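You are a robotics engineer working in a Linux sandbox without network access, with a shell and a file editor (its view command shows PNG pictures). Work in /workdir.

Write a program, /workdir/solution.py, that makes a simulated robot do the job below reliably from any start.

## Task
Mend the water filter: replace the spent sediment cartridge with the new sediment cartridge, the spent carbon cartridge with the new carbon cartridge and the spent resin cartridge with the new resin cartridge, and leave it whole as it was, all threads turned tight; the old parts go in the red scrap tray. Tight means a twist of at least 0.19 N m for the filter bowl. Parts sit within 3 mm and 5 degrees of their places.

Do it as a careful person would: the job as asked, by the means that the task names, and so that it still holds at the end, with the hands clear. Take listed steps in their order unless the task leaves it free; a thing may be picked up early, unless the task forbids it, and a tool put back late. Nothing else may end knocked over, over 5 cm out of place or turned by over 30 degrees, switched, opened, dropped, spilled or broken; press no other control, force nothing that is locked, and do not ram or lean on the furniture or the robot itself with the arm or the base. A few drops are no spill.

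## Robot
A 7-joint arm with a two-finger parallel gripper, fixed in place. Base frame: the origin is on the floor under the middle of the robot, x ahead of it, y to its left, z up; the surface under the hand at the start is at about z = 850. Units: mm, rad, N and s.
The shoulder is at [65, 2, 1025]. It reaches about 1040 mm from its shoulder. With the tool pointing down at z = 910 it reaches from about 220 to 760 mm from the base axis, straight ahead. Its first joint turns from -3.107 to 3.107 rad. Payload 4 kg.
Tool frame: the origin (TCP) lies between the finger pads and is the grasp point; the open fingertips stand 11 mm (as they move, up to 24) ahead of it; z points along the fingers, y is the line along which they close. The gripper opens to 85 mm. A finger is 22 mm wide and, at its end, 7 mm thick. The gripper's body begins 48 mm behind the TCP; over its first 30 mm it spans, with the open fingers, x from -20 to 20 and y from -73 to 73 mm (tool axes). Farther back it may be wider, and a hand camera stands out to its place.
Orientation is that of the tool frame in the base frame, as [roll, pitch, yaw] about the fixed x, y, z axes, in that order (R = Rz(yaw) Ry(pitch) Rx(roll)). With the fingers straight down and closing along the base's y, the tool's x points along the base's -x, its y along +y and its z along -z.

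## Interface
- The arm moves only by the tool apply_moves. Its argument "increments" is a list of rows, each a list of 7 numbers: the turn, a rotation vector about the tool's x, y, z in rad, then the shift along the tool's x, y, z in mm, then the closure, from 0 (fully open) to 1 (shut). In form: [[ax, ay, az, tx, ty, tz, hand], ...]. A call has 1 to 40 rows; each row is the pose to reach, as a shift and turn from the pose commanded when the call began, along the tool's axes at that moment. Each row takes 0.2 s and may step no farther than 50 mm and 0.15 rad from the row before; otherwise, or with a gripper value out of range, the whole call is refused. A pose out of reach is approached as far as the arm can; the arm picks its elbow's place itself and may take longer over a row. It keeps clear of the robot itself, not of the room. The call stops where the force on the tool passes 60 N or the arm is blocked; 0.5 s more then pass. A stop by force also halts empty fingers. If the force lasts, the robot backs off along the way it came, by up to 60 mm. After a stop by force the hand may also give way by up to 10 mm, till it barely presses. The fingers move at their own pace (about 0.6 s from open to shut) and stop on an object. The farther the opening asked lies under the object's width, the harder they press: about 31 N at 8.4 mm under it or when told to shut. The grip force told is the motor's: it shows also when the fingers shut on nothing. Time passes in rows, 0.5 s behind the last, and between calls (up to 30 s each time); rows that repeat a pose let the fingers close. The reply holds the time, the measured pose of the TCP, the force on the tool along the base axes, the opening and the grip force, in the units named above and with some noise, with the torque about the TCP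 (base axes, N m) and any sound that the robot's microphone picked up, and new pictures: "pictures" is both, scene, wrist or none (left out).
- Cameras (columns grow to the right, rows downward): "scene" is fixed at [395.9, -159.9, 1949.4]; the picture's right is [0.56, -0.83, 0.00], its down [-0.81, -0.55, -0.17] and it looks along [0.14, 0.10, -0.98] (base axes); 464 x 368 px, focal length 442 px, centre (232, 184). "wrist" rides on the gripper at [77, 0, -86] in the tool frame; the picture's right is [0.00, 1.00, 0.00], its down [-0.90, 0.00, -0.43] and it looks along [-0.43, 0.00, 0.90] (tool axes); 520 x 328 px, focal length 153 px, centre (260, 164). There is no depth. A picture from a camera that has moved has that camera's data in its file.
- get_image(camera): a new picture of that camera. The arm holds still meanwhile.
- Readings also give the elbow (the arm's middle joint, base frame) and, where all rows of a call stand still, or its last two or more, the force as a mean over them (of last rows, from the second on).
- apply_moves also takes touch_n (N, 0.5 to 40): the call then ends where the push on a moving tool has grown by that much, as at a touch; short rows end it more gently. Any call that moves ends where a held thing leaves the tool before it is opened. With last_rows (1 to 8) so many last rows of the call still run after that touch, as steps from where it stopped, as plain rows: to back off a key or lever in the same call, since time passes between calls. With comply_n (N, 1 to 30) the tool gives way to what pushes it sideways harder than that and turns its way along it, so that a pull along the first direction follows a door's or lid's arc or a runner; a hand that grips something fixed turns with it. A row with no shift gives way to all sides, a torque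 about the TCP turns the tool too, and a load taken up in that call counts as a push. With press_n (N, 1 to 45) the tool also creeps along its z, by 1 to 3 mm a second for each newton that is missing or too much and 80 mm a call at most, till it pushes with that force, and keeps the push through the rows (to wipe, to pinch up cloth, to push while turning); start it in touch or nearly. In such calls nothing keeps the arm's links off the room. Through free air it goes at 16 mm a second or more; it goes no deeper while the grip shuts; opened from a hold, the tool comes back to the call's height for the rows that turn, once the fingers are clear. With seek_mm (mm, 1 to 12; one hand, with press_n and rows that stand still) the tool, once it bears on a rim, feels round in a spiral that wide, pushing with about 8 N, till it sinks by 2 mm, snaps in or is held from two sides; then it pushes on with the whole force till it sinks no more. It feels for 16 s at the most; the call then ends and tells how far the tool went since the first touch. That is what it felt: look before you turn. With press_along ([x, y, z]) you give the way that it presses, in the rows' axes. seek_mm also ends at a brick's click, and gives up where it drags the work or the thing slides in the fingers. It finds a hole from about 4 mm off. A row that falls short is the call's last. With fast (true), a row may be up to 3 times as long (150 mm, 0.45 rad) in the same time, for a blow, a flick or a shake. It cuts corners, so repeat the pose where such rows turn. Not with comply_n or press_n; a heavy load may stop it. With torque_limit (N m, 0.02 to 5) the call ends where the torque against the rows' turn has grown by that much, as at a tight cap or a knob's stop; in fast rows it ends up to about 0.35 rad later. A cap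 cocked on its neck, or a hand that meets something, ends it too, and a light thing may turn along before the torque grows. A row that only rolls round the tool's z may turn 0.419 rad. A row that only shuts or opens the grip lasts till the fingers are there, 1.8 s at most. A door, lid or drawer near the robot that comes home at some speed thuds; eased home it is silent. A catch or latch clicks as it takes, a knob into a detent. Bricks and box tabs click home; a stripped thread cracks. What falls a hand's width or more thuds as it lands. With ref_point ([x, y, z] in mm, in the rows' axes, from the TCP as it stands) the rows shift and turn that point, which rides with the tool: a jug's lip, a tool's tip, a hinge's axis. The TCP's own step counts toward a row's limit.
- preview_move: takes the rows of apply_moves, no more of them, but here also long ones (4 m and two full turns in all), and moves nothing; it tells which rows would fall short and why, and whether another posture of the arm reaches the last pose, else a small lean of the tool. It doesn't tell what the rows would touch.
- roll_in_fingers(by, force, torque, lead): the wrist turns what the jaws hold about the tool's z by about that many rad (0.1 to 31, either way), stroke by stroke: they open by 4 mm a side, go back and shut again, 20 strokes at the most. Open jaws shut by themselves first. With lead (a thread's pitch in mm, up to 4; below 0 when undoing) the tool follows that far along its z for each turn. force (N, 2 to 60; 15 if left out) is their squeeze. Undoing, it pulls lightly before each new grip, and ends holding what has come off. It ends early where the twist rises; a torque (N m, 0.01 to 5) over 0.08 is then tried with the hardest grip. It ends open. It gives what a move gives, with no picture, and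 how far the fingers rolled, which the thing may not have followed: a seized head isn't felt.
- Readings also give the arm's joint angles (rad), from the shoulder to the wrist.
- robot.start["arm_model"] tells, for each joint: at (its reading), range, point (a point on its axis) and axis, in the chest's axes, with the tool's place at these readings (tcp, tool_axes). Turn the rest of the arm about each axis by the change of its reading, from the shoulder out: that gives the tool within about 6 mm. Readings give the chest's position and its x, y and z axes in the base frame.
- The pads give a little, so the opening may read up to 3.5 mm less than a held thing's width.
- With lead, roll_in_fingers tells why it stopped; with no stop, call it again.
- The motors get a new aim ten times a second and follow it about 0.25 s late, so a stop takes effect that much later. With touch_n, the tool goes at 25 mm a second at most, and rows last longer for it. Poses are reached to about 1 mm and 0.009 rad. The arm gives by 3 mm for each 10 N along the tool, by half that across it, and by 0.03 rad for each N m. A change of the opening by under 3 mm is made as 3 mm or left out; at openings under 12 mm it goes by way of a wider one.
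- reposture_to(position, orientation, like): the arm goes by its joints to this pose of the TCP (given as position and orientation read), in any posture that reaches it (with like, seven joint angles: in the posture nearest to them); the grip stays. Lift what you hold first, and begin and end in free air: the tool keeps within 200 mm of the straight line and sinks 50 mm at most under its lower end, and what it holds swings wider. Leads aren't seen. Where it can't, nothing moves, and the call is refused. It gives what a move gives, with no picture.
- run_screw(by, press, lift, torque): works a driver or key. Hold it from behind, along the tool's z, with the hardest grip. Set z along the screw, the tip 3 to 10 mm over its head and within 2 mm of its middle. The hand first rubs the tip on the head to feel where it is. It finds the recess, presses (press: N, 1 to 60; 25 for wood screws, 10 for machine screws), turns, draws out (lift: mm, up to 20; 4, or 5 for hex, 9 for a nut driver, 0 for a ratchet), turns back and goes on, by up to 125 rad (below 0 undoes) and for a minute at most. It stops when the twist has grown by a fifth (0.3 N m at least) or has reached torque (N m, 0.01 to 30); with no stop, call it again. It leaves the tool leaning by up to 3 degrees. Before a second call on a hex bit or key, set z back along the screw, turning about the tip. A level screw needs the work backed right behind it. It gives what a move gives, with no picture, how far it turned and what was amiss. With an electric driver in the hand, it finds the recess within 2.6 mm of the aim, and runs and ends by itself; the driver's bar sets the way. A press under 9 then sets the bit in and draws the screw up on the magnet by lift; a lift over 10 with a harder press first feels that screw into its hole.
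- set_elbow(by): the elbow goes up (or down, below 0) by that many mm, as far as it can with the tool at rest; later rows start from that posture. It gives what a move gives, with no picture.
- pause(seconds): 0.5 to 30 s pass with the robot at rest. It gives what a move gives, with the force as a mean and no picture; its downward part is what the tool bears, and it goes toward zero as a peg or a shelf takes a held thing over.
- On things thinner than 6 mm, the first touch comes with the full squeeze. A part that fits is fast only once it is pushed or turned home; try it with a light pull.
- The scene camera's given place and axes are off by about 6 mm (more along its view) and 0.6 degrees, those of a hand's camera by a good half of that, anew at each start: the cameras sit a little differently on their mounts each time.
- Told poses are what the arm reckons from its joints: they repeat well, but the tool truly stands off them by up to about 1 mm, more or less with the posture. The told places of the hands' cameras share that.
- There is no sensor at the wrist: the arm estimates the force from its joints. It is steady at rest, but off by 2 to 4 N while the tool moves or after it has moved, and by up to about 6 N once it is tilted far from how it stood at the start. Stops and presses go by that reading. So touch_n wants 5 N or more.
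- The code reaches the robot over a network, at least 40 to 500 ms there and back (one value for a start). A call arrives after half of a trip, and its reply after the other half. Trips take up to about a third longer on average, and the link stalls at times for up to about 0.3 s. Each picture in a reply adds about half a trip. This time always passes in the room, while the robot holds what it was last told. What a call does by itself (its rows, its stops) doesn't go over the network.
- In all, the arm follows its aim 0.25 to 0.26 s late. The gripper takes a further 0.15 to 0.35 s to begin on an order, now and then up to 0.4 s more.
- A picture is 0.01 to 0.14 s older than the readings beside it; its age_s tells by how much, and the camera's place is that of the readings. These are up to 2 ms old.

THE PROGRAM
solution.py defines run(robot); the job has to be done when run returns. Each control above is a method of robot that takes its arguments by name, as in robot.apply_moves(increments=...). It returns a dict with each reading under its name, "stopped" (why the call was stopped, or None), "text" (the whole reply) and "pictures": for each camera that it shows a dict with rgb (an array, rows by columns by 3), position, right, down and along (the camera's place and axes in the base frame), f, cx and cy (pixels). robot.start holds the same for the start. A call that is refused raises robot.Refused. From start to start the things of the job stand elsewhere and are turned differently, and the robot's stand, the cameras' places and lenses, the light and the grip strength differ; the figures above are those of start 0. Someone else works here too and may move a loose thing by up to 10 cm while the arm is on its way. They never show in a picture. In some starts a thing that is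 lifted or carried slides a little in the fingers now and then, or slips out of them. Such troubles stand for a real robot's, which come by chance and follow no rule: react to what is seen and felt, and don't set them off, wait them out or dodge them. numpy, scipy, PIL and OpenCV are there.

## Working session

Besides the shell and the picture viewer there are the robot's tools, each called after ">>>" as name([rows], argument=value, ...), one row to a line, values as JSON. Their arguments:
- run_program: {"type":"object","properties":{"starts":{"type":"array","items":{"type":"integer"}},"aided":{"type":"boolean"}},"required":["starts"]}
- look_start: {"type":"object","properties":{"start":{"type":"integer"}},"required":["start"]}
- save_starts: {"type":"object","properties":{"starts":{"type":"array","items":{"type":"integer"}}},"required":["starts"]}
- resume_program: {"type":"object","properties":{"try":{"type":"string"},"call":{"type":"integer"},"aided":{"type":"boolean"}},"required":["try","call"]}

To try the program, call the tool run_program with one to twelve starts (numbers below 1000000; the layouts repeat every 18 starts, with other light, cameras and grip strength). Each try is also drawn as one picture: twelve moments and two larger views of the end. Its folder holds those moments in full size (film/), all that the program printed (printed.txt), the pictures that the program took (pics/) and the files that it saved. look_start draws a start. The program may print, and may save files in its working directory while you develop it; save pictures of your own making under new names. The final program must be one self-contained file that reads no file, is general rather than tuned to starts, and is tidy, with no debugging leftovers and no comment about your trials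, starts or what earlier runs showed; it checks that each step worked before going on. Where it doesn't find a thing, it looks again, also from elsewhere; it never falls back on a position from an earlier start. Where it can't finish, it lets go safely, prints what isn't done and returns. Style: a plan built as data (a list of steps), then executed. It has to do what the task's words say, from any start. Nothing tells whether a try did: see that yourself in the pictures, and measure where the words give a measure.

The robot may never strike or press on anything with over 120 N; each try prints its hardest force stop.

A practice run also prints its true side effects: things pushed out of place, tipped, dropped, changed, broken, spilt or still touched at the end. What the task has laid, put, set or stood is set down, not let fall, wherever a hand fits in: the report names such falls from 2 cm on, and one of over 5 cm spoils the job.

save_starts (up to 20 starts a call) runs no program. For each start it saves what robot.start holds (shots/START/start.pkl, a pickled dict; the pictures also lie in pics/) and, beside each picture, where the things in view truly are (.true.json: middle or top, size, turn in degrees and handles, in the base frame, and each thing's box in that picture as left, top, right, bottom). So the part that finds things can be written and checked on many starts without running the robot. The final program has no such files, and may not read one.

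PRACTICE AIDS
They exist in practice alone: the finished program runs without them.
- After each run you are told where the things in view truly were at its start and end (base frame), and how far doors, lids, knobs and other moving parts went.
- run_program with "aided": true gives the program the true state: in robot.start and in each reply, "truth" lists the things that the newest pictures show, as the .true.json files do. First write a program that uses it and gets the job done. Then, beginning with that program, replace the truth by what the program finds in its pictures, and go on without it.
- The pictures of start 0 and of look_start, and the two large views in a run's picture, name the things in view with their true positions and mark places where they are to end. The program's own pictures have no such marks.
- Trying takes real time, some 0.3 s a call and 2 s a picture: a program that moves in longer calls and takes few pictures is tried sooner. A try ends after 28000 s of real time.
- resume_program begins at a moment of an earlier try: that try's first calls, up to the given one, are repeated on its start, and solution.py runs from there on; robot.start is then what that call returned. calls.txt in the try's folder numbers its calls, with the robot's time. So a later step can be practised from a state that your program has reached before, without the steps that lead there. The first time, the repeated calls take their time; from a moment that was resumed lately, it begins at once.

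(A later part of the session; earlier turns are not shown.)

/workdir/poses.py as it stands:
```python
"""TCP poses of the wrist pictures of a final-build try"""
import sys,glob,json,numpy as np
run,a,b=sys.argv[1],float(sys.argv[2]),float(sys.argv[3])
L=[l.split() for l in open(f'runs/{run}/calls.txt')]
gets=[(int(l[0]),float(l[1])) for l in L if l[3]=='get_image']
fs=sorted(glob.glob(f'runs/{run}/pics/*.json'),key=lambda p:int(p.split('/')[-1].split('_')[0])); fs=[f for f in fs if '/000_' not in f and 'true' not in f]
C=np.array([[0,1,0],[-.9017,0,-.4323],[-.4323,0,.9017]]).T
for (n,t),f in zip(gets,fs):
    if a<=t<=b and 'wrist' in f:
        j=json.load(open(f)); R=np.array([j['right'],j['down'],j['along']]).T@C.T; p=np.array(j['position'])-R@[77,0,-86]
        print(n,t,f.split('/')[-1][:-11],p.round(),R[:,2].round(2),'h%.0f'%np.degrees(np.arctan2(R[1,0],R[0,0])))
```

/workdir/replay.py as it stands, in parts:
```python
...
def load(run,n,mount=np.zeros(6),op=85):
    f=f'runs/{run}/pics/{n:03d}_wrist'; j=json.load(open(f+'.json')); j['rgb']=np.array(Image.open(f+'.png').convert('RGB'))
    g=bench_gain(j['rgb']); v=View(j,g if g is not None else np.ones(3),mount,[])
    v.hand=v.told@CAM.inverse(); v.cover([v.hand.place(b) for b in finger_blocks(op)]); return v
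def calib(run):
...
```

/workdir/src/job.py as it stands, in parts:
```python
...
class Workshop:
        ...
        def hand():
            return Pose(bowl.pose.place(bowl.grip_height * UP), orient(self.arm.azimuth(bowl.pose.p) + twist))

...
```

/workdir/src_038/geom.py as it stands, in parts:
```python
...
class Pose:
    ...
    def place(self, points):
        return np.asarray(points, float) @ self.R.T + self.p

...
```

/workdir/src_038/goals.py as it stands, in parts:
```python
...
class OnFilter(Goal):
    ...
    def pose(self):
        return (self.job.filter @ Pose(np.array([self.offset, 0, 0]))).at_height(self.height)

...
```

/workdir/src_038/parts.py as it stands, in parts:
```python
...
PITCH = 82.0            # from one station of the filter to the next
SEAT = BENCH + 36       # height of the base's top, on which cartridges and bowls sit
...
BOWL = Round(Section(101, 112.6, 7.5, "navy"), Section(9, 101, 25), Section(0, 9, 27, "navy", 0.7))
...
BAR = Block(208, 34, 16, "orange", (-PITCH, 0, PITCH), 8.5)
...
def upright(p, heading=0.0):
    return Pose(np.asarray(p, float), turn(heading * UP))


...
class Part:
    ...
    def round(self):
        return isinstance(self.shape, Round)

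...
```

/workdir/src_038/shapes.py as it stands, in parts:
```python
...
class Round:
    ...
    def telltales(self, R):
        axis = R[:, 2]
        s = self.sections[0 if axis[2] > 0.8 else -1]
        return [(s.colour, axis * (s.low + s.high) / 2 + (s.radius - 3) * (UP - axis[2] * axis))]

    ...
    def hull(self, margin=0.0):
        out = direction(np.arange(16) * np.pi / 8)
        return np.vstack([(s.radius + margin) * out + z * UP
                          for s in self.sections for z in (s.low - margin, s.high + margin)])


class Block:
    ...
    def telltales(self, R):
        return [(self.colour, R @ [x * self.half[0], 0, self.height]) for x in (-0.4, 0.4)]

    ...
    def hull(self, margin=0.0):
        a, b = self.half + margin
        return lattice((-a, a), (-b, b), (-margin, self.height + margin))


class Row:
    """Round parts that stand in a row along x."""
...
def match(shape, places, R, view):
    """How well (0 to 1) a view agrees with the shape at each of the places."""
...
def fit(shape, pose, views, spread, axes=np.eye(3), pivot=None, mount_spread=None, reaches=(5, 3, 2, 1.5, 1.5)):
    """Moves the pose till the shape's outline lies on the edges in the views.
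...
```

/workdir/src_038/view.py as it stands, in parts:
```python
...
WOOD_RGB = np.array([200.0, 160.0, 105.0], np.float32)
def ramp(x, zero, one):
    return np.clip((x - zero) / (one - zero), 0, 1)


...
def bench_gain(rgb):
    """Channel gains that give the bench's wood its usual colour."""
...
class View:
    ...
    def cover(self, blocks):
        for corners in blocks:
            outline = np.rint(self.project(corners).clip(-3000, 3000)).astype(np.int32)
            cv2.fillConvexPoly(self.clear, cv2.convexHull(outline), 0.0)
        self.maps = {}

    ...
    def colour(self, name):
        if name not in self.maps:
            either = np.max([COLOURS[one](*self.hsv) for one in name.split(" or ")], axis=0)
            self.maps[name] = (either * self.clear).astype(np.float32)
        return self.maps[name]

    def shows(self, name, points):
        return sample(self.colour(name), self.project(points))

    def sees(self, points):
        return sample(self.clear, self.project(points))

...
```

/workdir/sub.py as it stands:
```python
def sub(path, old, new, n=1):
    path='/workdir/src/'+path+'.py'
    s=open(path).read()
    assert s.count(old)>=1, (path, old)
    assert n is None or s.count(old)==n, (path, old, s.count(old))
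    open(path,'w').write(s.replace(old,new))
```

View /workdir/v/a.png

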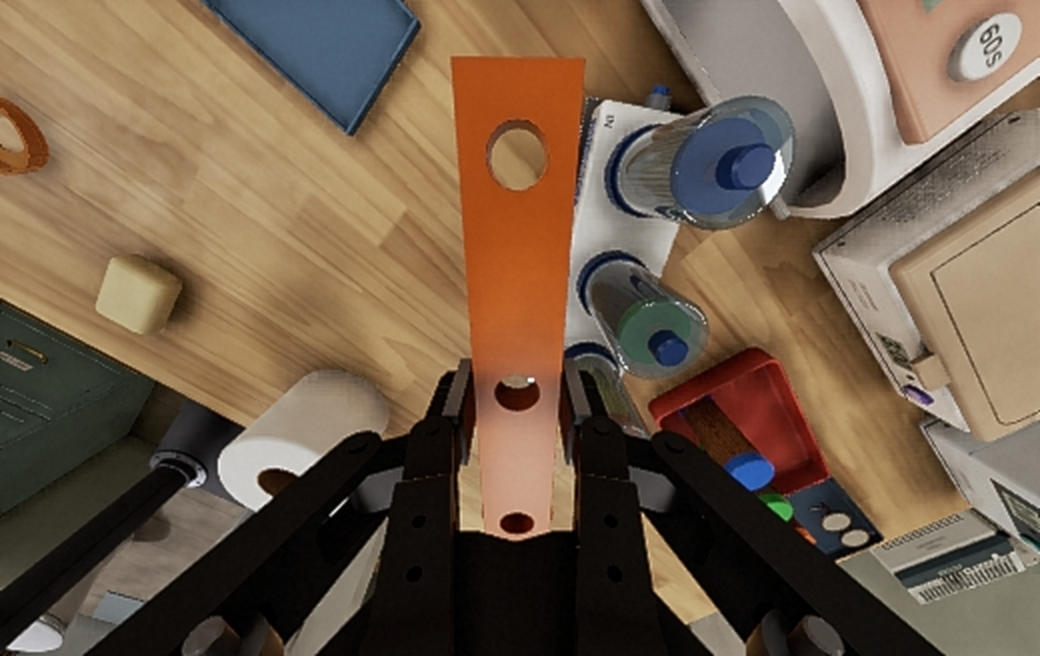

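```bash
cd /workdir && python3 -c "
from PIL import Image
import glob
d='runs/038_start318/pics/'
wr=sorted(int(f.split('/')[-1].split('_')[0]) for f in glob.glob(d+'*_wrist.png'))
print(wr[:16], len(wr))
W=Image.new('RGB',(1560,656))
pick=[wr[1],wr[2],wr[3],wr[6],wr[9],wr[10]]
for i,n in enumerate(pick): W.paste(Image.open(d+'%03d_wrist.png'%n).convert('RGB'),((i%3)*520,(i//3)*328))
W.save('v/a.png')
"; grep -h "torque asked" runs/02[0-6]*/log.txt | head -3 | cut -c1-330; grep -n "def search" -A42 src/shapes.py | grep -v '^[0-9]*-\s*$'
```

```text
[0, 4, 7, 11, 15, 18, 21, 23, 26, 28, 31, 34, 37, 40, 44, 47] 348
 825.5 arm #347 [584.1 -126.0 980.5] z[-0.00 -0.00 -1.00] o72.4 F[0 1 -0] M-0.12 q[-0.07 0.60 0.31 1.25 -0.18 1.32 -0.57] the twist at the wrist rose to the torque asked for 15.429
 573.0 arm #314 [561.1 -97.2 980.6] z[-0.00 -0.01 -1.00] o74.1 F[-0 -1 1] M-0.07 q[0.10 0.55 0.48 1.37 -0.25 1.28 -0.52] the twist at the wrist rose to the torque asked for 15.603
 947.8 arm #473 [734.4 14.2 978.5] z[-0.01 0.00 -1.00] o73.1 F[1 -0 -0] M-0.14 q[0.03 1.07 0.07 0.29 -0.07 1.78 -0.76] the twist at the wrist rose to the torque asked for 15.638
208:def search(shape, lies, views, centre, span, step=4.0, least=0.2):
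209-    """Likely poses within `span` of `centre`, best first, as (score, pose).
211-    `lies` lists the ways that the shape may lie, as poses of it over the origin.
212-    """
213-    offsets = np.arange(-span, span + 1, step)
214-    grid = lattice(centre[0] + offsets, centre[1] + offsets, 0)
215-    found = []
216-    for view in views:
217-        for lie in lies:
218-            places = grid + lie.p
219-            for colour, spot in shape.telltales(lie.R):
220-                places = places[view.shows(colour, places + spot) > 0.2]
221-            if len(places):
222-                scores = match(shape, places, lie.R, view)
223-                best = [k for k in np.argsort(-scores)[:60] if scores[k] > least]
224-                found += [(scores[k], Pose(places[k], lie.R)) for k in best]
225-    distinct = []
226-    for score, pose in sorted(found, key=lambda f: -f[0]):
227-        if all(norm(middle_of(shape, pose) - middle_of(shape, other)) > 30 for _, other in distinct):
228-            distinct.append((score, pose))
229-    return distinct
232-def middle_of(shape, pose):
233-    return pose.place(shape.height / 2 * UP)
236-def border_marks(shape, pose, view, reach):
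237-    """Points of the shape's outline, with the pixels and directions of the edges found for them."""
238-    marks, expected = [], 0
239-    for colour, points, tangents, inner in shape.outline(pose.inverse().place(view.camera.p)):
240-        uv = view.project(pose.place(points))
241-        outward = unit(view.project(pose.place(points + 0.1 * tangents)) - uv)[:, ::-1] * [1, -1]
242-        outward *= np.sign(dot(outward, uv - view.project(pose.place(inner))))[:, None]
243-        shown = sample(view.clear, uv + 2 * outward) * sample(view.clear, uv - 2 * outward) > 0.9
244-        if shown.any():
245-            expected += shown.sum()
246-            edge = uv[shown] + outward[shown] * view.edges(uv[shown], outward[shown], colour, reach)[:, None]
247-            marks.append(np.hstack([points[shown], edge, outward[shown]])[np.isfinite(edge[:, 0])])
248-    return np.vstack(marks + [np.zeros((0, 7))]), expected
```

View /workdir/runs/038_start318/film.png

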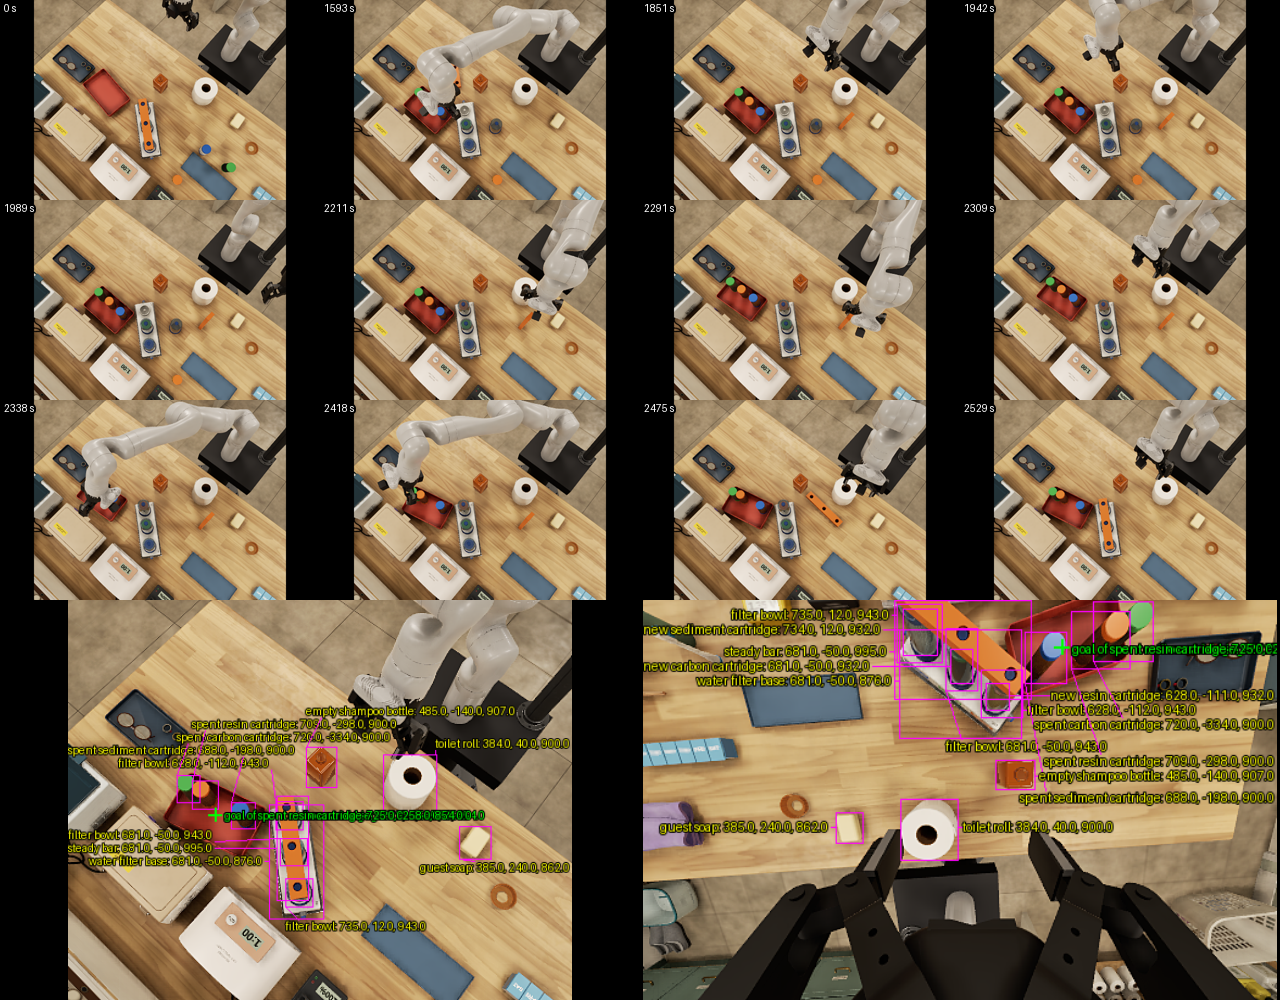

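View /workdir/v/a.png

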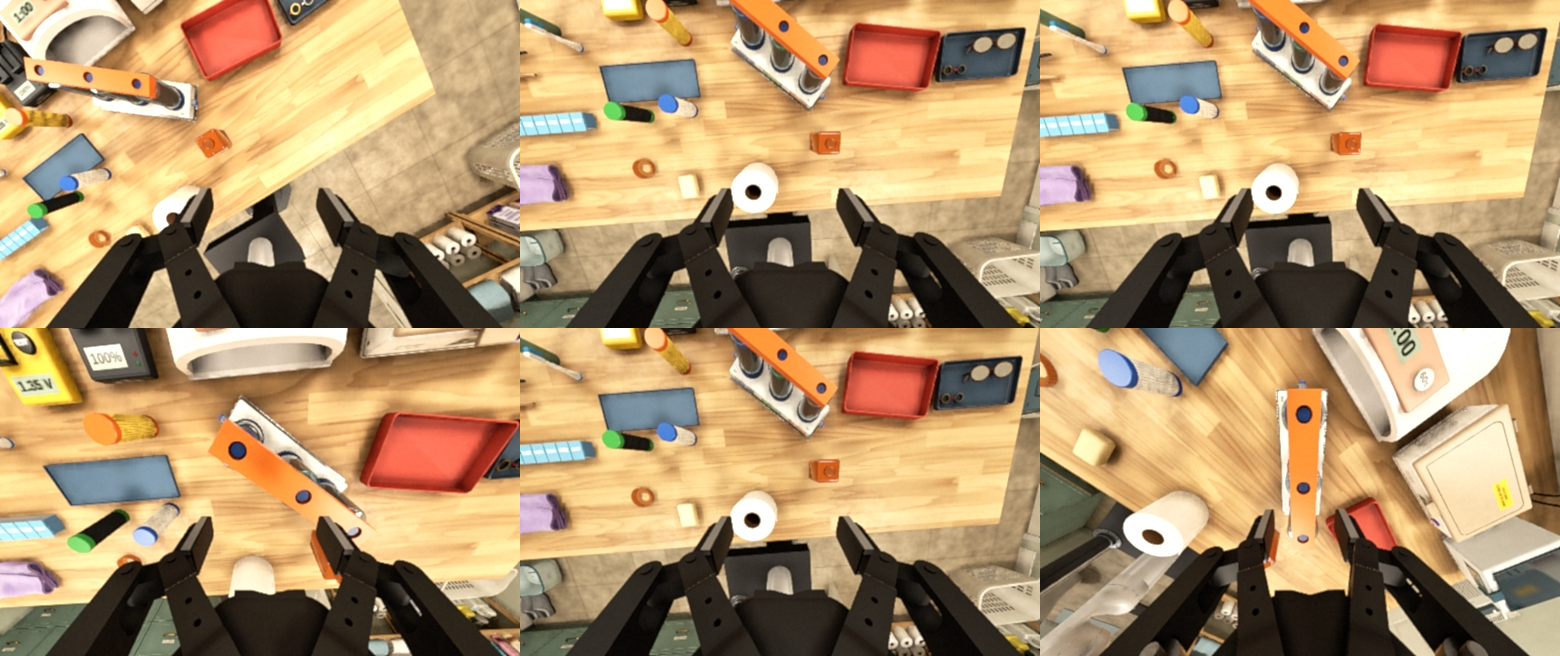

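```bash
cd /workdir && cat > /tmp/e.py <<'E'
import sys,glob,numpy as np
sys.path.insert(0,'/workdir')
from replay import *
seen={}
for f in sorted(glob.glob('runs/*/pics/00[4-9]_*.png')):
    st=int(f.split('start')[1].split('/')[0]); cam=f.split('_')[-1][:-4]
    if (st,cam) in seen: continue
    rgb=np.array(Image.open(f).convert('RGB')); g=bench_gain(rgb)
    if g is None: continue
    seen[st,cam]=(WOOD_RGB/g,(rgb[...,0]>=250).mean(),f)
for cam in('wrist','scene'):
    L=sorted([(v[0][1],k[0],v) for k,v in seen.items() if k[1]==cam],reverse=True)
    print(cam,len(L),'brightest',[(s,v[0].astype(int).tolist(),round(float(v[1]),2)) for _,s,v in L[:7]],'median',L[len(L)//2][2][0],'darkest',[(s,v[0].astype(int).tolist()) for _,s,v in L[-2:]])
E
python3 /tmp/e.py; python3 poses.py 038_start318 0 3000 | awk '{gsub(/[\[\]]/," "); if ($6<965 && $2>1000) printf "%d/%s:(%d,%d,%d) ",$2,$3,$4,$5,$6}' | cut -c1-2600
```

```text
wrist 82 brightest [(318, [225, 186, 131], 0.32), (9, [228, 180, 125], 0.1), (300, [211, 176, 120], 0.01), (23, [205, 171, 116], 0.01), (113, [202, 167, 118], 0.0), (17, [198, 166, 110], 0.0), (30, [208, 165, 116], 0.02)] median [167. 142.  97.] darkest [(264, [147, 116, 78]), (21, [148, 115, 76])]
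scene 82 brightest [(205, [210, 175, 119], 0.03), (29, [202, 166, 111], 0.03), (113, [196, 162, 113], 0.01), (122, [200, 160, 110], 0.01), (208, [201, 158, 104], 0.04), (6, [200, 158, 109], 0.0), (0, [203, 158, 109], 0.02)] median [178.      140.       93.99999] darkest [(14, [135, 112, 79]), (213, [115, 97, 70])]
1114/577:(594,41,964) 1119/580:(594,43,940) 1119/581:(594,43,940) 1148/602:(706,-246,959) 1153/605:(705,-246,938) 1153/606:(705,-246,938) 1230/643:(521,-283,951) 1769/894:(507,-284,917) 1775/898:(504,-282,877) 1786/904:(510,146,949) 1790/907:(510,147,933) 1792/909:(510,147,933) 1792/910:(510,147,933) 2010/1026:(764,189,935) 2012/1028:(764,189,935) 2045/1050:(594,44,943) 2047/1052:(594,44,943) 2182/1091:(492,-298,949) 2497/1219:(497,17,949) 2500/1221:(498,17,895) 2504/1224:(497,17,875) 2506/1226:(498,17,874) 
```

```bash
cd /workdir && python3 poses.py 038_start318 1155 1240 | cut -c1-60; grep -n "^def cartridge" -A6 src/parts.py; grep -n "^CAP_COLOURS\|^NEW_COLOURS" src/parts.py; cat > /tmp/m.py <<'E'
import sys,glob,numpy as np
sys.path.insert(0,'/workdir')
from replay import *
run=sys.argv[1]; ns=[int(a) for a in sys.argv[2:]]
W=[]
for n in ns:
    v=load(run,n)
    raw=np.array(Image.open(f'runs/{run}/pics/{n:03d}_wrist.png').convert('RGB'))
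    m=np.dstack([v.colour('orange'),v.colour('yellow'),v.colour('wood')*.7])*255
    W.append(np.hstack([raw,v.rgb.clip(0,255),m]).astype(np.uint8))
Image.fromarray(np.vstack(W)).save('v/a.png')
E
python3 /tmp/m.py 038_start318 7 618 1028
```

```text
572 1157.3 609 [ 705. -246. 1016.] [ 0.14 -0.05 -0.99] h-21
574 1161.1 611 [ 734.  178. 1078.] [ 0.22  0.06 -0.97] h15
577 1164.9 614 [ 446.  102. 1179.] [ 0.24  0.06 -0.97] h15
580 1175.5 617 [ 734.  177. 1080.] [ 0.23  0.06 -0.97] h15
583 1178.9 620 [ 764.  189. 1029.] [ 0.42  0.12 -0.9 ] h15
586 1184.0 623 [ 446.  103. 1179.] [ 0.24  0.06 -0.97] h15
589 1195.0 626 [ 733.  179. 1080.] [ 0.23  0.06 -0.97] h15
592 1199.9 629 [ 498. -224. 1080.] [ 0. -0. -1.] h-27
595 1204.8 632 [ 605. -144. 1059.] [-0.  0. -1.] h59
599 1212.3 636 [ 463. -385. 1059.] [ 0. -0. -1.] h-120
604 1227.1 641 [ 524. -282. 1006.] [ 0.25  0.42 -0.88] h59
606 1230.4 643 [ 521. -283.  951.] [ 0.26  0.4  -0.88] h56
609 1236.5 646 [ 423. -168. 1180.] [ 0.23 -0.1  -0.97] h-25
27:def cartridge(cap, body):
28-    return Round(Section(84, 92, 18.5, cap), Section(8, 84, 18, body, 0.8, sharp=False), Section(0, 8, 18.5, cap, 0.5))
29-
30-
31-def upright(p, heading=0.0):
32-    return Pose(np.asarray(p, float), turn(heading * UP))
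33-
6:CAP_COLOURS = {"sediment": "blue", "carbon": "green", "resin": "orange"}
7:NEW_COLOURS = {"sediment": "white", "carbon": "black", "resin": "yellow"}Traceback (most recent call last):
  File "/tmp/m.py", line 7, in <module>
    v=load(run,n)
  File "/workdir/replay.py", line 10, in load
    f=f'runs/{run}/pics/{n:03d}_wrist'; j=json.load(open(f+'.json')); j['rgb']=np.array(Image.open(f+'.png').convert('RGB'))
                                                    ~~~~^^^^^^^^^^^
FileNotFoundError: [Errno 2] No such file or directory: 'runs/038_start318/pics/618_wrist.json'
```

```bash
cd /workdir && python3 /tmp/m.py 038_start318 611 620 629
```

```text
(no output)
```

View /workdir/v/a.png

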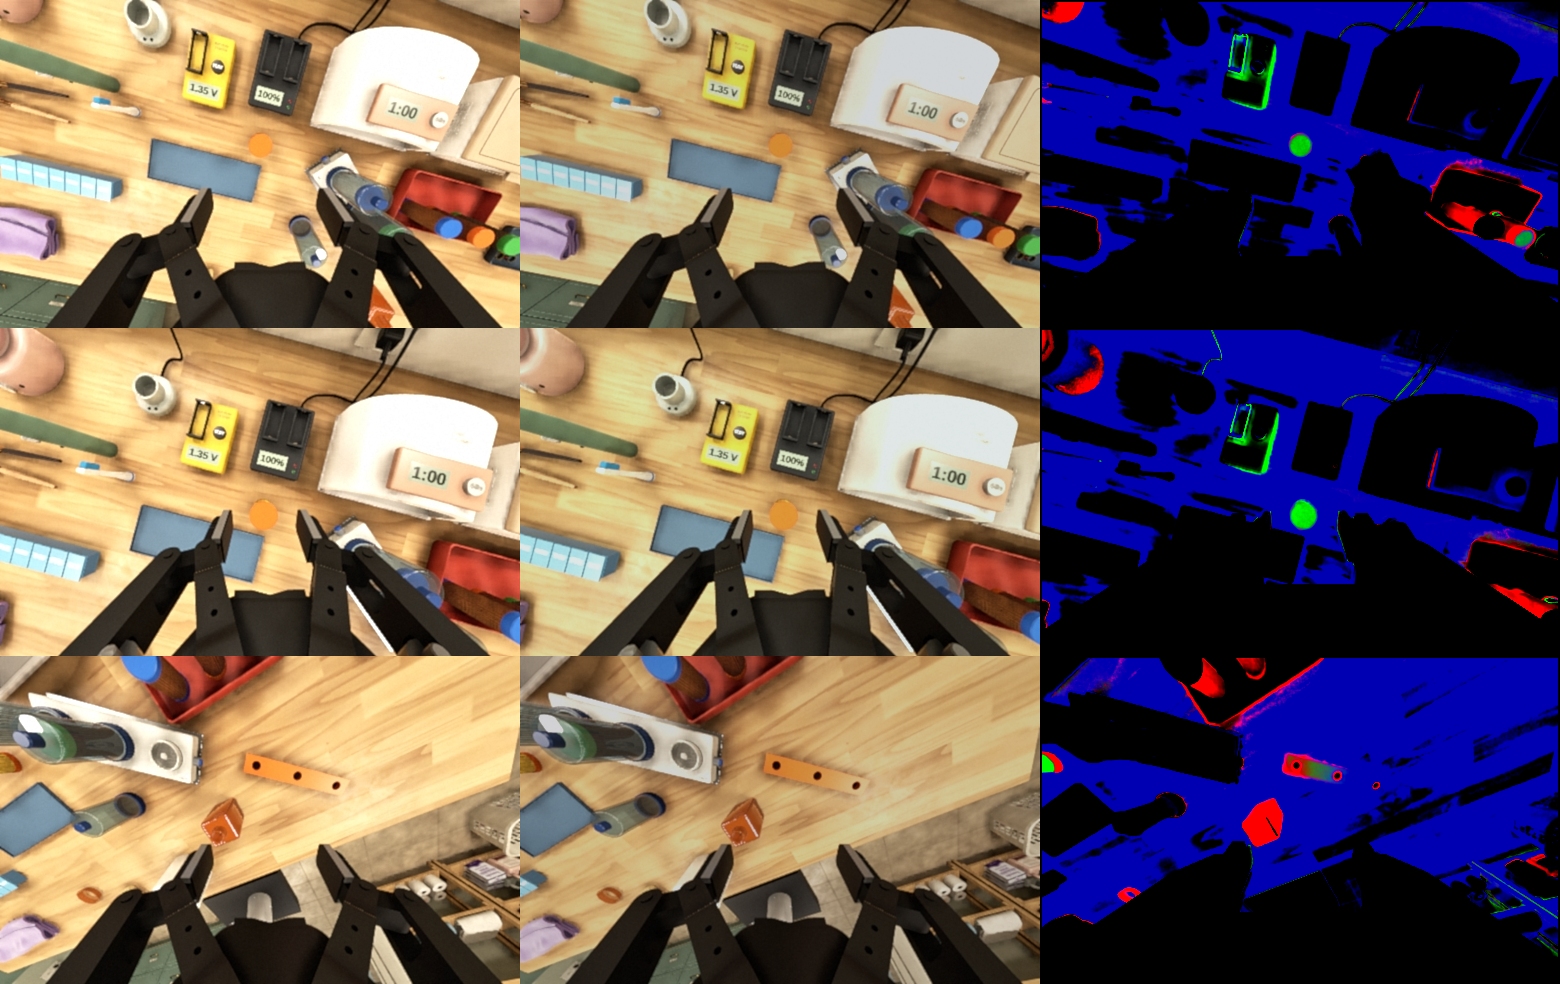

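```bash
cd /workdir && cat > /tmp/k.py <<'E'
import sys,glob,numpy as np
sys.path.insert(0,'/workdir')
from replay import *
for run,n in (('038_start318',629),('038_start318',611),('038_start318',7)):
    raw=np.array(Image.open(f'runs/{run}/pics/{n:03d}_wrist.png').convert('RGB')).astype(float)
    r,g,b=raw.reshape(-1,3).T
    w=(b/np.maximum(g,1)>.6)&(b/np.maximum(g,1)<.76)&(r>1.05*g)&(r<1.4*g)
    print(n,[(int(G),int(np.median(r[m])),int(np.median(b[m]))) for G in range(140,245,12) if (m:=w&(abs(g-G)<3)).sum()>50], 'gain',bench_gain(raw).round(2))
raw=np.array(Image.open('runs/038_start318/pics/611_wrist.png').convert('RGB')); print('cap',raw[145,260],'tester',raw[50,222],raw[70,222],'spent',raw[237,482],'tray',raw[195,470])
raw=np.array(Image.open('runs/038_start318/pics/629_wrist.png').convert('RGB')); print('bar',[raw[int(107+(x-250)*.24)+ (0),x].tolist() for x in (248,268,280,290,308,318,328,343)])
raw=np.array(Image.open('runs/038_start318/pics/007_wrist.png').convert('RGB')); print('bar',raw[15,245],raw[45,283],'tray',raw[55,370],raw[40,390],'cap',raw[8,135],'body',raw[28,155])
E
python3 /tmp/k.py; grep -n "def telltales" -A10 src/shapes.py | head -44; grep -n "^def match" -A22 src/shapes.py
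```

```text
629 [(140, 175, 98), (152, 184, 110), (164, 212, 108), (176, 227, 112), (188, 238, 121), (200, 246, 130), (212, 253, 142), (224, 255, 154), (236, 255, 170)] gain [0.83 0.82 0.83]
611 [(140, 188, 89), (152, 204, 96), (164, 217, 103), (176, 230, 110), (188, 240, 120), (200, 250, 129), (212, 255, 140), (224, 255, 152), (236, 255, 165)] gain [0.83 0.84 0.85]
7 [(140, 169, 102), (152, 181, 111), (164, 207, 113), (176, 225, 114), (188, 238, 121), (200, 248, 130), (212, 254, 140), (224, 255, 153), (236, 255, 166)] gain [0.83 0.83 0.81]
cap [254 164  59] tester [255 241 102] [81 62 29] spent [255 167  66] tray [205  79  61]
bar [[254, 152, 56], [255, 158, 61], [255, 166, 69], [255, 169, 76], [254, 182, 97], [254, 196, 117], [255, 211, 139], [255, 226, 164]]
bar [254 159  60] [254 168  75] tray [254 113  86] [185  67  50] cap [254 216 147] body [230 178  60]
36:    def telltales(self, R):
37-        axis = R[:, 2]
38-        s = self.sections[0 if axis[2] > 0.8 else -1]
39-        return [(s.colour, axis * (s.low + s.high) / 2 + (s.radius - 3) * (UP - axis[2] * axis))]
40-
41-    def probes(self, places, R, view):
42-        axis = R[:, 2]
43-        for s in self.sections:
44-            if s.colour is None:
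45-                continue
46-            half = (s.high - s.low) / 2
--
120:    def telltales(self, R):
121-        return [(self.colour, R @ [x * self.half[0], 0, self.height]) for x in (-0.4, 0.4)]
122-
123-    def probes(self, places, R, view):
124-        middle = (places + R[:, 2] * self.height / 2)[:, None]
125-        sight = unit(view.camera.p - middle)
126-        across = unit(np.cross(sight, R[:, 0]))
127-        a, b = self.half[0], abs(across @ R[:, 1:]) @ [self.half[1], self.height / 2]
128-        gap = 7 + 2 * np.median(norm(view.camera.p - places)) / view.f
129-
130-        def spread(lengths, widths, beyond=0):
--
169:    def telltales(self, R):
170-        return [(colour, spot + R @ offset) for colour, spot in self.shape.telltales(R) for offset in self.offsets]
171-
172-    def probes(self, places, R, view):
173-        each = [self.shape.probes(places + R @ offset, R, view) for offset in self.offsets]
174-        for alike in zip(*each):
175-            shares = [np.broadcast_to(p.shares, p.points.shape[:2]) for p in alike]
176-            yield Probe(np.concatenate([p.points for p in alike], axis=1), alike[0].colour, alike[0].wanted,
177-                        np.mean([p.weight for p in alike], axis=0), np.concatenate(shares, axis=1))
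178-
179-    def outline(self, eye):
192:def match(shape, places, R, view):
193-    """How well (0 to 1) a view agrees with the shape at each of the places."""
194-    score = None
195-    for probe in shape.probes(places, R, view):
196-        uv = view.project(probe.points)
197-        shares = np.broadcast_to(probe.shares, uv.shape[:2])
198-        shares = shares / np.maximum(shares.sum(1, keepdims=True), 1e-9)
199-        seen = dot(sample(view.clear, uv), shares)
200-        shown = dot(sample(view.colour(probe.colour), uv), shares)
201-        if score is None:
202-            score = ramp(seen, 0.1, 0.6)
203-        wrong = (seen - shown if probe.wanted else shown) + 0.25 * (1 - seen) ** 2
204-        score = score * (1 - probe.weight * wrong / (seen + (1 - seen) ** 2))
205-    return score
206-
207-
208-def search(shape, lies, views, centre, span, step=4.0, least=0.2):
209-    """Likely poses within `span` of `centre`, best first, as (score, pose).
210-
211-    `lies` lists the ways that the shape may lie, as poses of it over the origin.
212-    """
213-    offsets = np.arange(-span, span + 1, step)
214-    grid = lattice(centre[0] + offsets, centre[1] + offsets, 0)
```

```bash
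cd /workdir && python3 - <<'E'
from sub import sub
sub('view','(g < 2.2 * b) & (r > 70)','(g < 2.2 * b) & (r > 70) & (r < 245)')
sub('view','''def sample(image, uv):''','''def balanced(rgb, gain):
    """The picture under these gains. Where its red has run over, it is estimated from the green and blue."""
    r, g, b = cv2.split(rgb * gain.astype(np.float32))
    hue = 24 + 11 * ramp(b / np.maximum(g, 1), 0.52, 0.64)    # between orange plastic and wood
    likely = b + (g - b) * 60 / hue
    run_over = ramp(rgb[..., 0], 240, 252) * (likely < 1.4 * r)
    return np.dstack([r + run_over * np.maximum(likely - r, 0), g, b]).astype(np.float32)


def sample(image, uv):''')
sub('view','self.rgb = picture["rgb"].astype(np.float32) * gain.astype(np.float32)','self.rgb = balanced(picture["rgb"].astype(np.float32), gain)')
E
python3 build.py final; python3 /tmp/m.py 038_start318 7 620 629
cat > /tmp/f.py <<'E'
import sys; sys.path.insert(0,'/workdir')
from replay import *
run='038_start264'; c=calib(run); print(c.support,c.mount.round(3))
v=load(run,604,c.mount,33); bar=upright(v.hand.p-[0,0,26],v.hand.heading); v.cover([bar.place(BAR.hull(3))])
row=Row(BOWL,[-PITCH,0,PITCH]); spread=[3,3,.3,0,0,.03]
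old=upright([682,-44,SEAT],np.radians(44)); true=upright([689,-50,SEAT],np.radians(35))
for p in (old,true):
    f=fit(row,p,[v],spread); print('fit',f.support.round(2),f.count,f.pose.p.round(),np.degrees(f.pose.heading).round(1), 'match',match(row,p.p[None],p.R,v))
for col,s in row.telltales(true.R): print(col,v.shows(col,(true.p+s)[None]),v.sees((true.p+s)[None]))
E
python3 /tmp/f.py
```

```text
1952 lines
0.9731457800511509 [ 9.920e-01  1.854e+00 -1.794e+00  3.000e-03  1.000e-03 -2.000e-03]
fit 0.56 77 [689. -49. 886.] 47.7 match [0.25459454]
fit 0.94 162 [689. -50. 886.] 35.0 match [0.52816982]
navy [0.] [0.]
navy [1.] [1.]
navy [1.] [1.]
```

View /workdir/v/a.png

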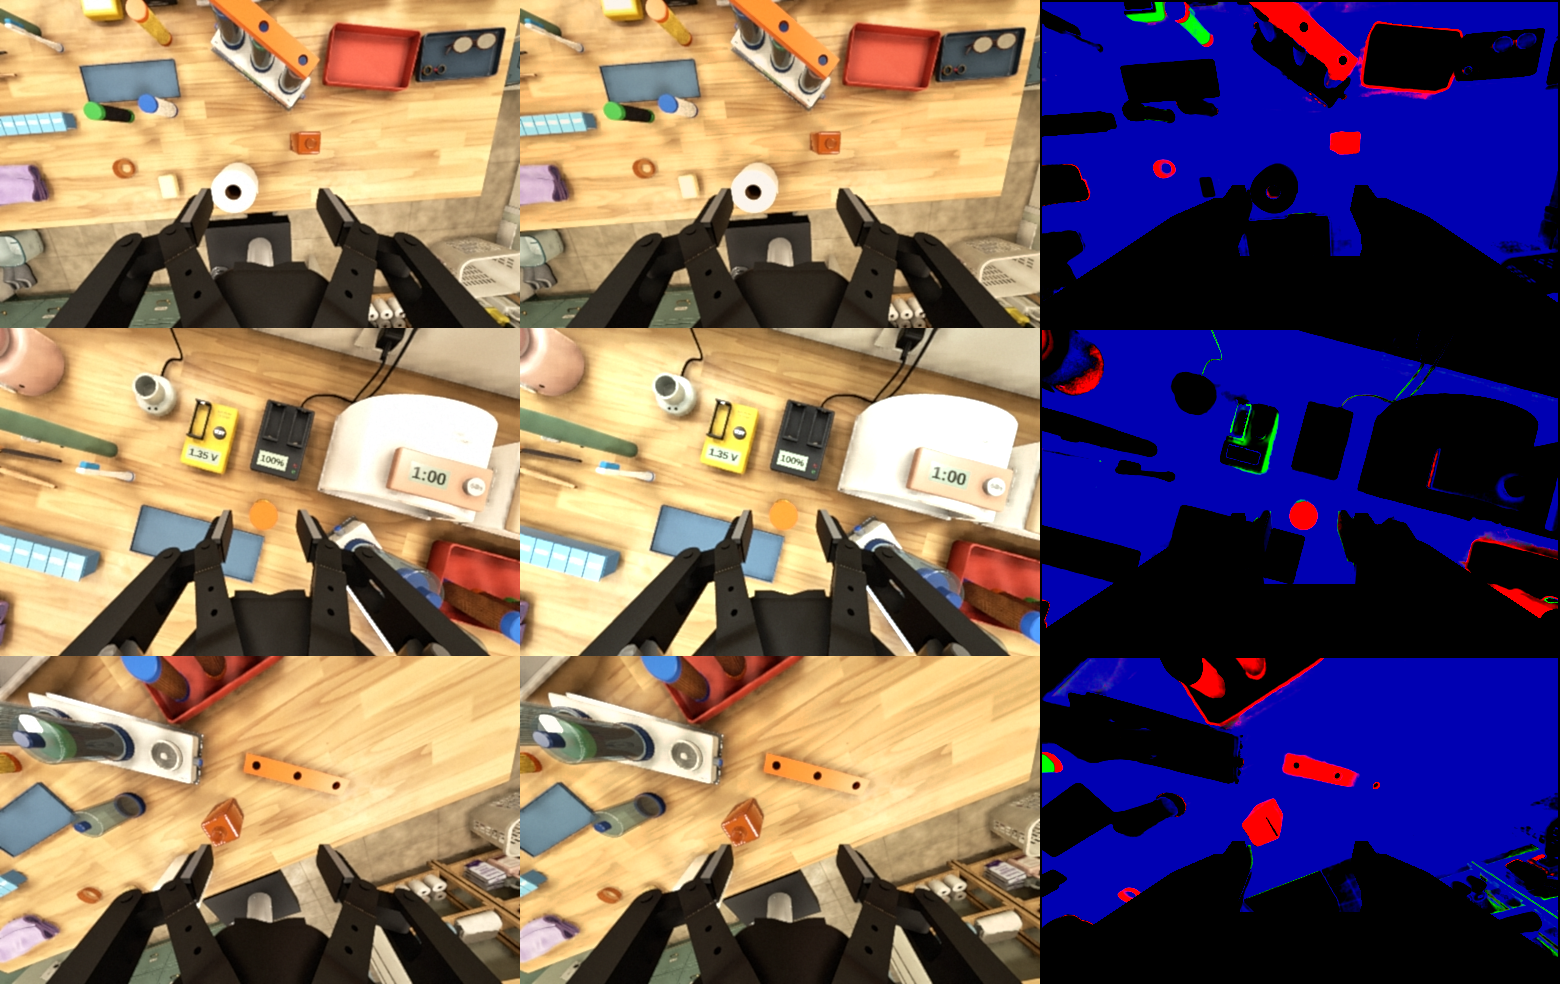

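```bash
cd /workdir && grep -n roll runs/038_start264/calls.txt; grep -h " filter " runs/0[12]*/log.txt | grep -oE " [01]\.[0-9]{2} [0-9]+ " | awk '{print $1}' | sort -n | awk '{a[NR]=$1} END{print NR, a[1],a[int(NR*.005)],a[int(NR*.01)],a[int(NR*.03)],a[int(NR*.1)],a[int(NR*.5)]}'; cat > solution.py <<'E'
import numpy as np
def run(robot):
    r=robot.roll_in_fingers(by=24,force=30,lead=3.0,torque=0.36); print(r['stopped'],r['position'],r['orientation'])
    robot.apply_moves(increments=[[0,0,0,0,0,0,1]])
    r=robot.pause(seconds=1); m0=r['moment'][2]; y0=r['orientation'][2]; out=[]
    for k in range(14):
        r=robot.apply_moves(increments=[[0,0,-0.004,0,0,0,1]]+[[0,0,-0.004,0,0,0,1]]*3)
        out.append('%.3f:%.2f'%(r['orientation'][2]-y0,r['moment'][2]))
    print('m0',m0,*out)
    robot.apply_moves(increments=[[0,0,0,0,0,0,0.15]])
    robot.apply_moves(increments=[[0,0,0,0,0,-20*k,0.15] for k in range(1,6)],pictures='both')
E
```

```text
220:220 476.9 s roll_in_fingers
377:377 855.8 s roll_in_fingers
534:534 1232.8 s roll_in_fingers
510 0.38 0.39 0.45 0.82 0.86 0.95
```

>>> resume_program(try="038_start264", call=376)

```text
start 264: the program ran to its end; ended at 888 s after 19 calls; force stops 0; side effects: none; picture: runs/039_start264/film.png
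truly, at the start (base frame, mm): water filter base middle [682.0, -50.0, 876.0], turned -130.0 degrees; new sediment cartridge middle [593.0, 203.0, 896.0], turned -36.0 degrees; new carbon cartridge middle [587.0, 323.0, 896.0], turned 63.0 degrees; new resin cartridge middle [765.0, 188.0, 896.0], turned 22.0 degrees; steady bar middle [682.0, -50.0, 995.0], turned -130.0 degrees; filter bowl middle [736.0, 13.0, 943.0], turned -130.0 degrees; filter bowl middle [682.0, -50.0, 943.0], turned -130.0 degrees; filter bowl middle [629.0, -112.0, 943.0], turned -130.0 degrees; spent sediment cartridge middle [736.0, 13.0, 932.0], turned -130.0 degrees; spent carbon cartridge middle [682.0, -50.0, 932.0], turned -130.0 degrees; spent resin cartridge middle [629.0, -112.0, 932.0], turned -130.0 degrees; red scrap tray top [675.0, -316.0, 854.0], turned -99.0 degrees; toilet roll middle [385.0, 40.0, 900.0], turned -77.0 degrees; empty shampoo bottle middle [485.0, -140.0, 907.0], turned -93.0 degrees; guest soap middle [385.0, 240.0, 862.0], turned -88.0 degrees
truly, at the end (base frame, mm): water filter base middle [681.0, -42.0, 876.0], turned -136.0 degrees; new sediment cartridge middle [740.0, 15.0, 932.0], turned -38.0 degrees; new carbon cartridge middle [681.0, -42.0, 932.0], turned 48.0 degrees; new resin cartridge middle [765.0, 188.0, 896.0], turned 22.0 degrees; steady bar middle [493.0, -306.0, 858.0], turned -131.0 degrees; filter bowl middle [740.0, 15.0, 943.0], turned -90.0 degrees; filter bowl middle [681.0, -42.0, 943.0], turned -85.0 degrees; filter bowl middle [622.0, -99.0, 943.0], turned -136.0 degrees; spent sediment cartridge middle [666.0, -248.0, 900.0], turned -151.0 degrees; spent carbon cartridge middle [653.0, -311.0, 900.0], turned -157.0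 degrees; spent resin cartridge middle [622.0, -99.0, 932.0], turned -136.0 degrees; red scrap tray top [675.0, -316.0, 854.0], turned -99.0 degrees; nail lamp start button middle [867.0, -51.0, 958.0], slid to -0.0 (shut 0.0, open 3.0); empty shampoo bottle middle [485.0, -140.0, 907.0], turned -93.0 degrees; nail lamp middle [900.0, -15.0, 903.0], turned -90.0 degrees; red scrap tray middle [675.0, -316.0, 865.0], turned -99.0 degrees
truly, parts that move: nail lamp start button slides from 0 (shut) to 3 (open) mm: -0 at the start, -0 to -0 on the way, -0 at the end; uv sanitizer lid turns from 0 (shut) to 105 (open) degrees: -0 at the start, -0 to -0 on the way, -0 at the end; saturday lid of the weekly pill box turns from 0 (shut) to 120 (open) degrees: -0 at the start, -0 to -0 on the way, -0 at the end; friday lid of the weekly pill box turns from 0 (shut) to 120 (open) degrees: -0 at the start, -0 to -0 on the way, -0 at the end
the twist at the wrist rose to the torque asked for [682.9, -43.1, 979.5] [-3.142, 0.002, -0.743]
m0 0.12 0.000:0.12 0.000:-0.16 0.000:-0.12 0.006:-0.09 0.008:-0.14 0.015:-0.18 0.015:-0.16 0.017:-0.15 0.024:-0.21 0.024:-0.21 0.031:-0.20 0.038:-0.11 0.038:-0.09 0.046:-0.11
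```

```bash
cd /workdir && python3 build.py final; cat runs/039*/printed.txt
```

```text
1952 lines
the twist at the wrist rose to the torque asked for [682.9, -43.1, 979.5] [-3.142, 0.002, -0.743]
m0 0.12 0.000:0.12 0.000:-0.16 0.000:-0.12 0.006:-0.09 0.008:-0.14 0.015:-0.18 0.015:-0.16 0.017:-0.15 0.024:-0.21 0.024:-0.21 0.031:-0.20 0.038:-0.11 0.038:-0.09 0.046:-0.11
```

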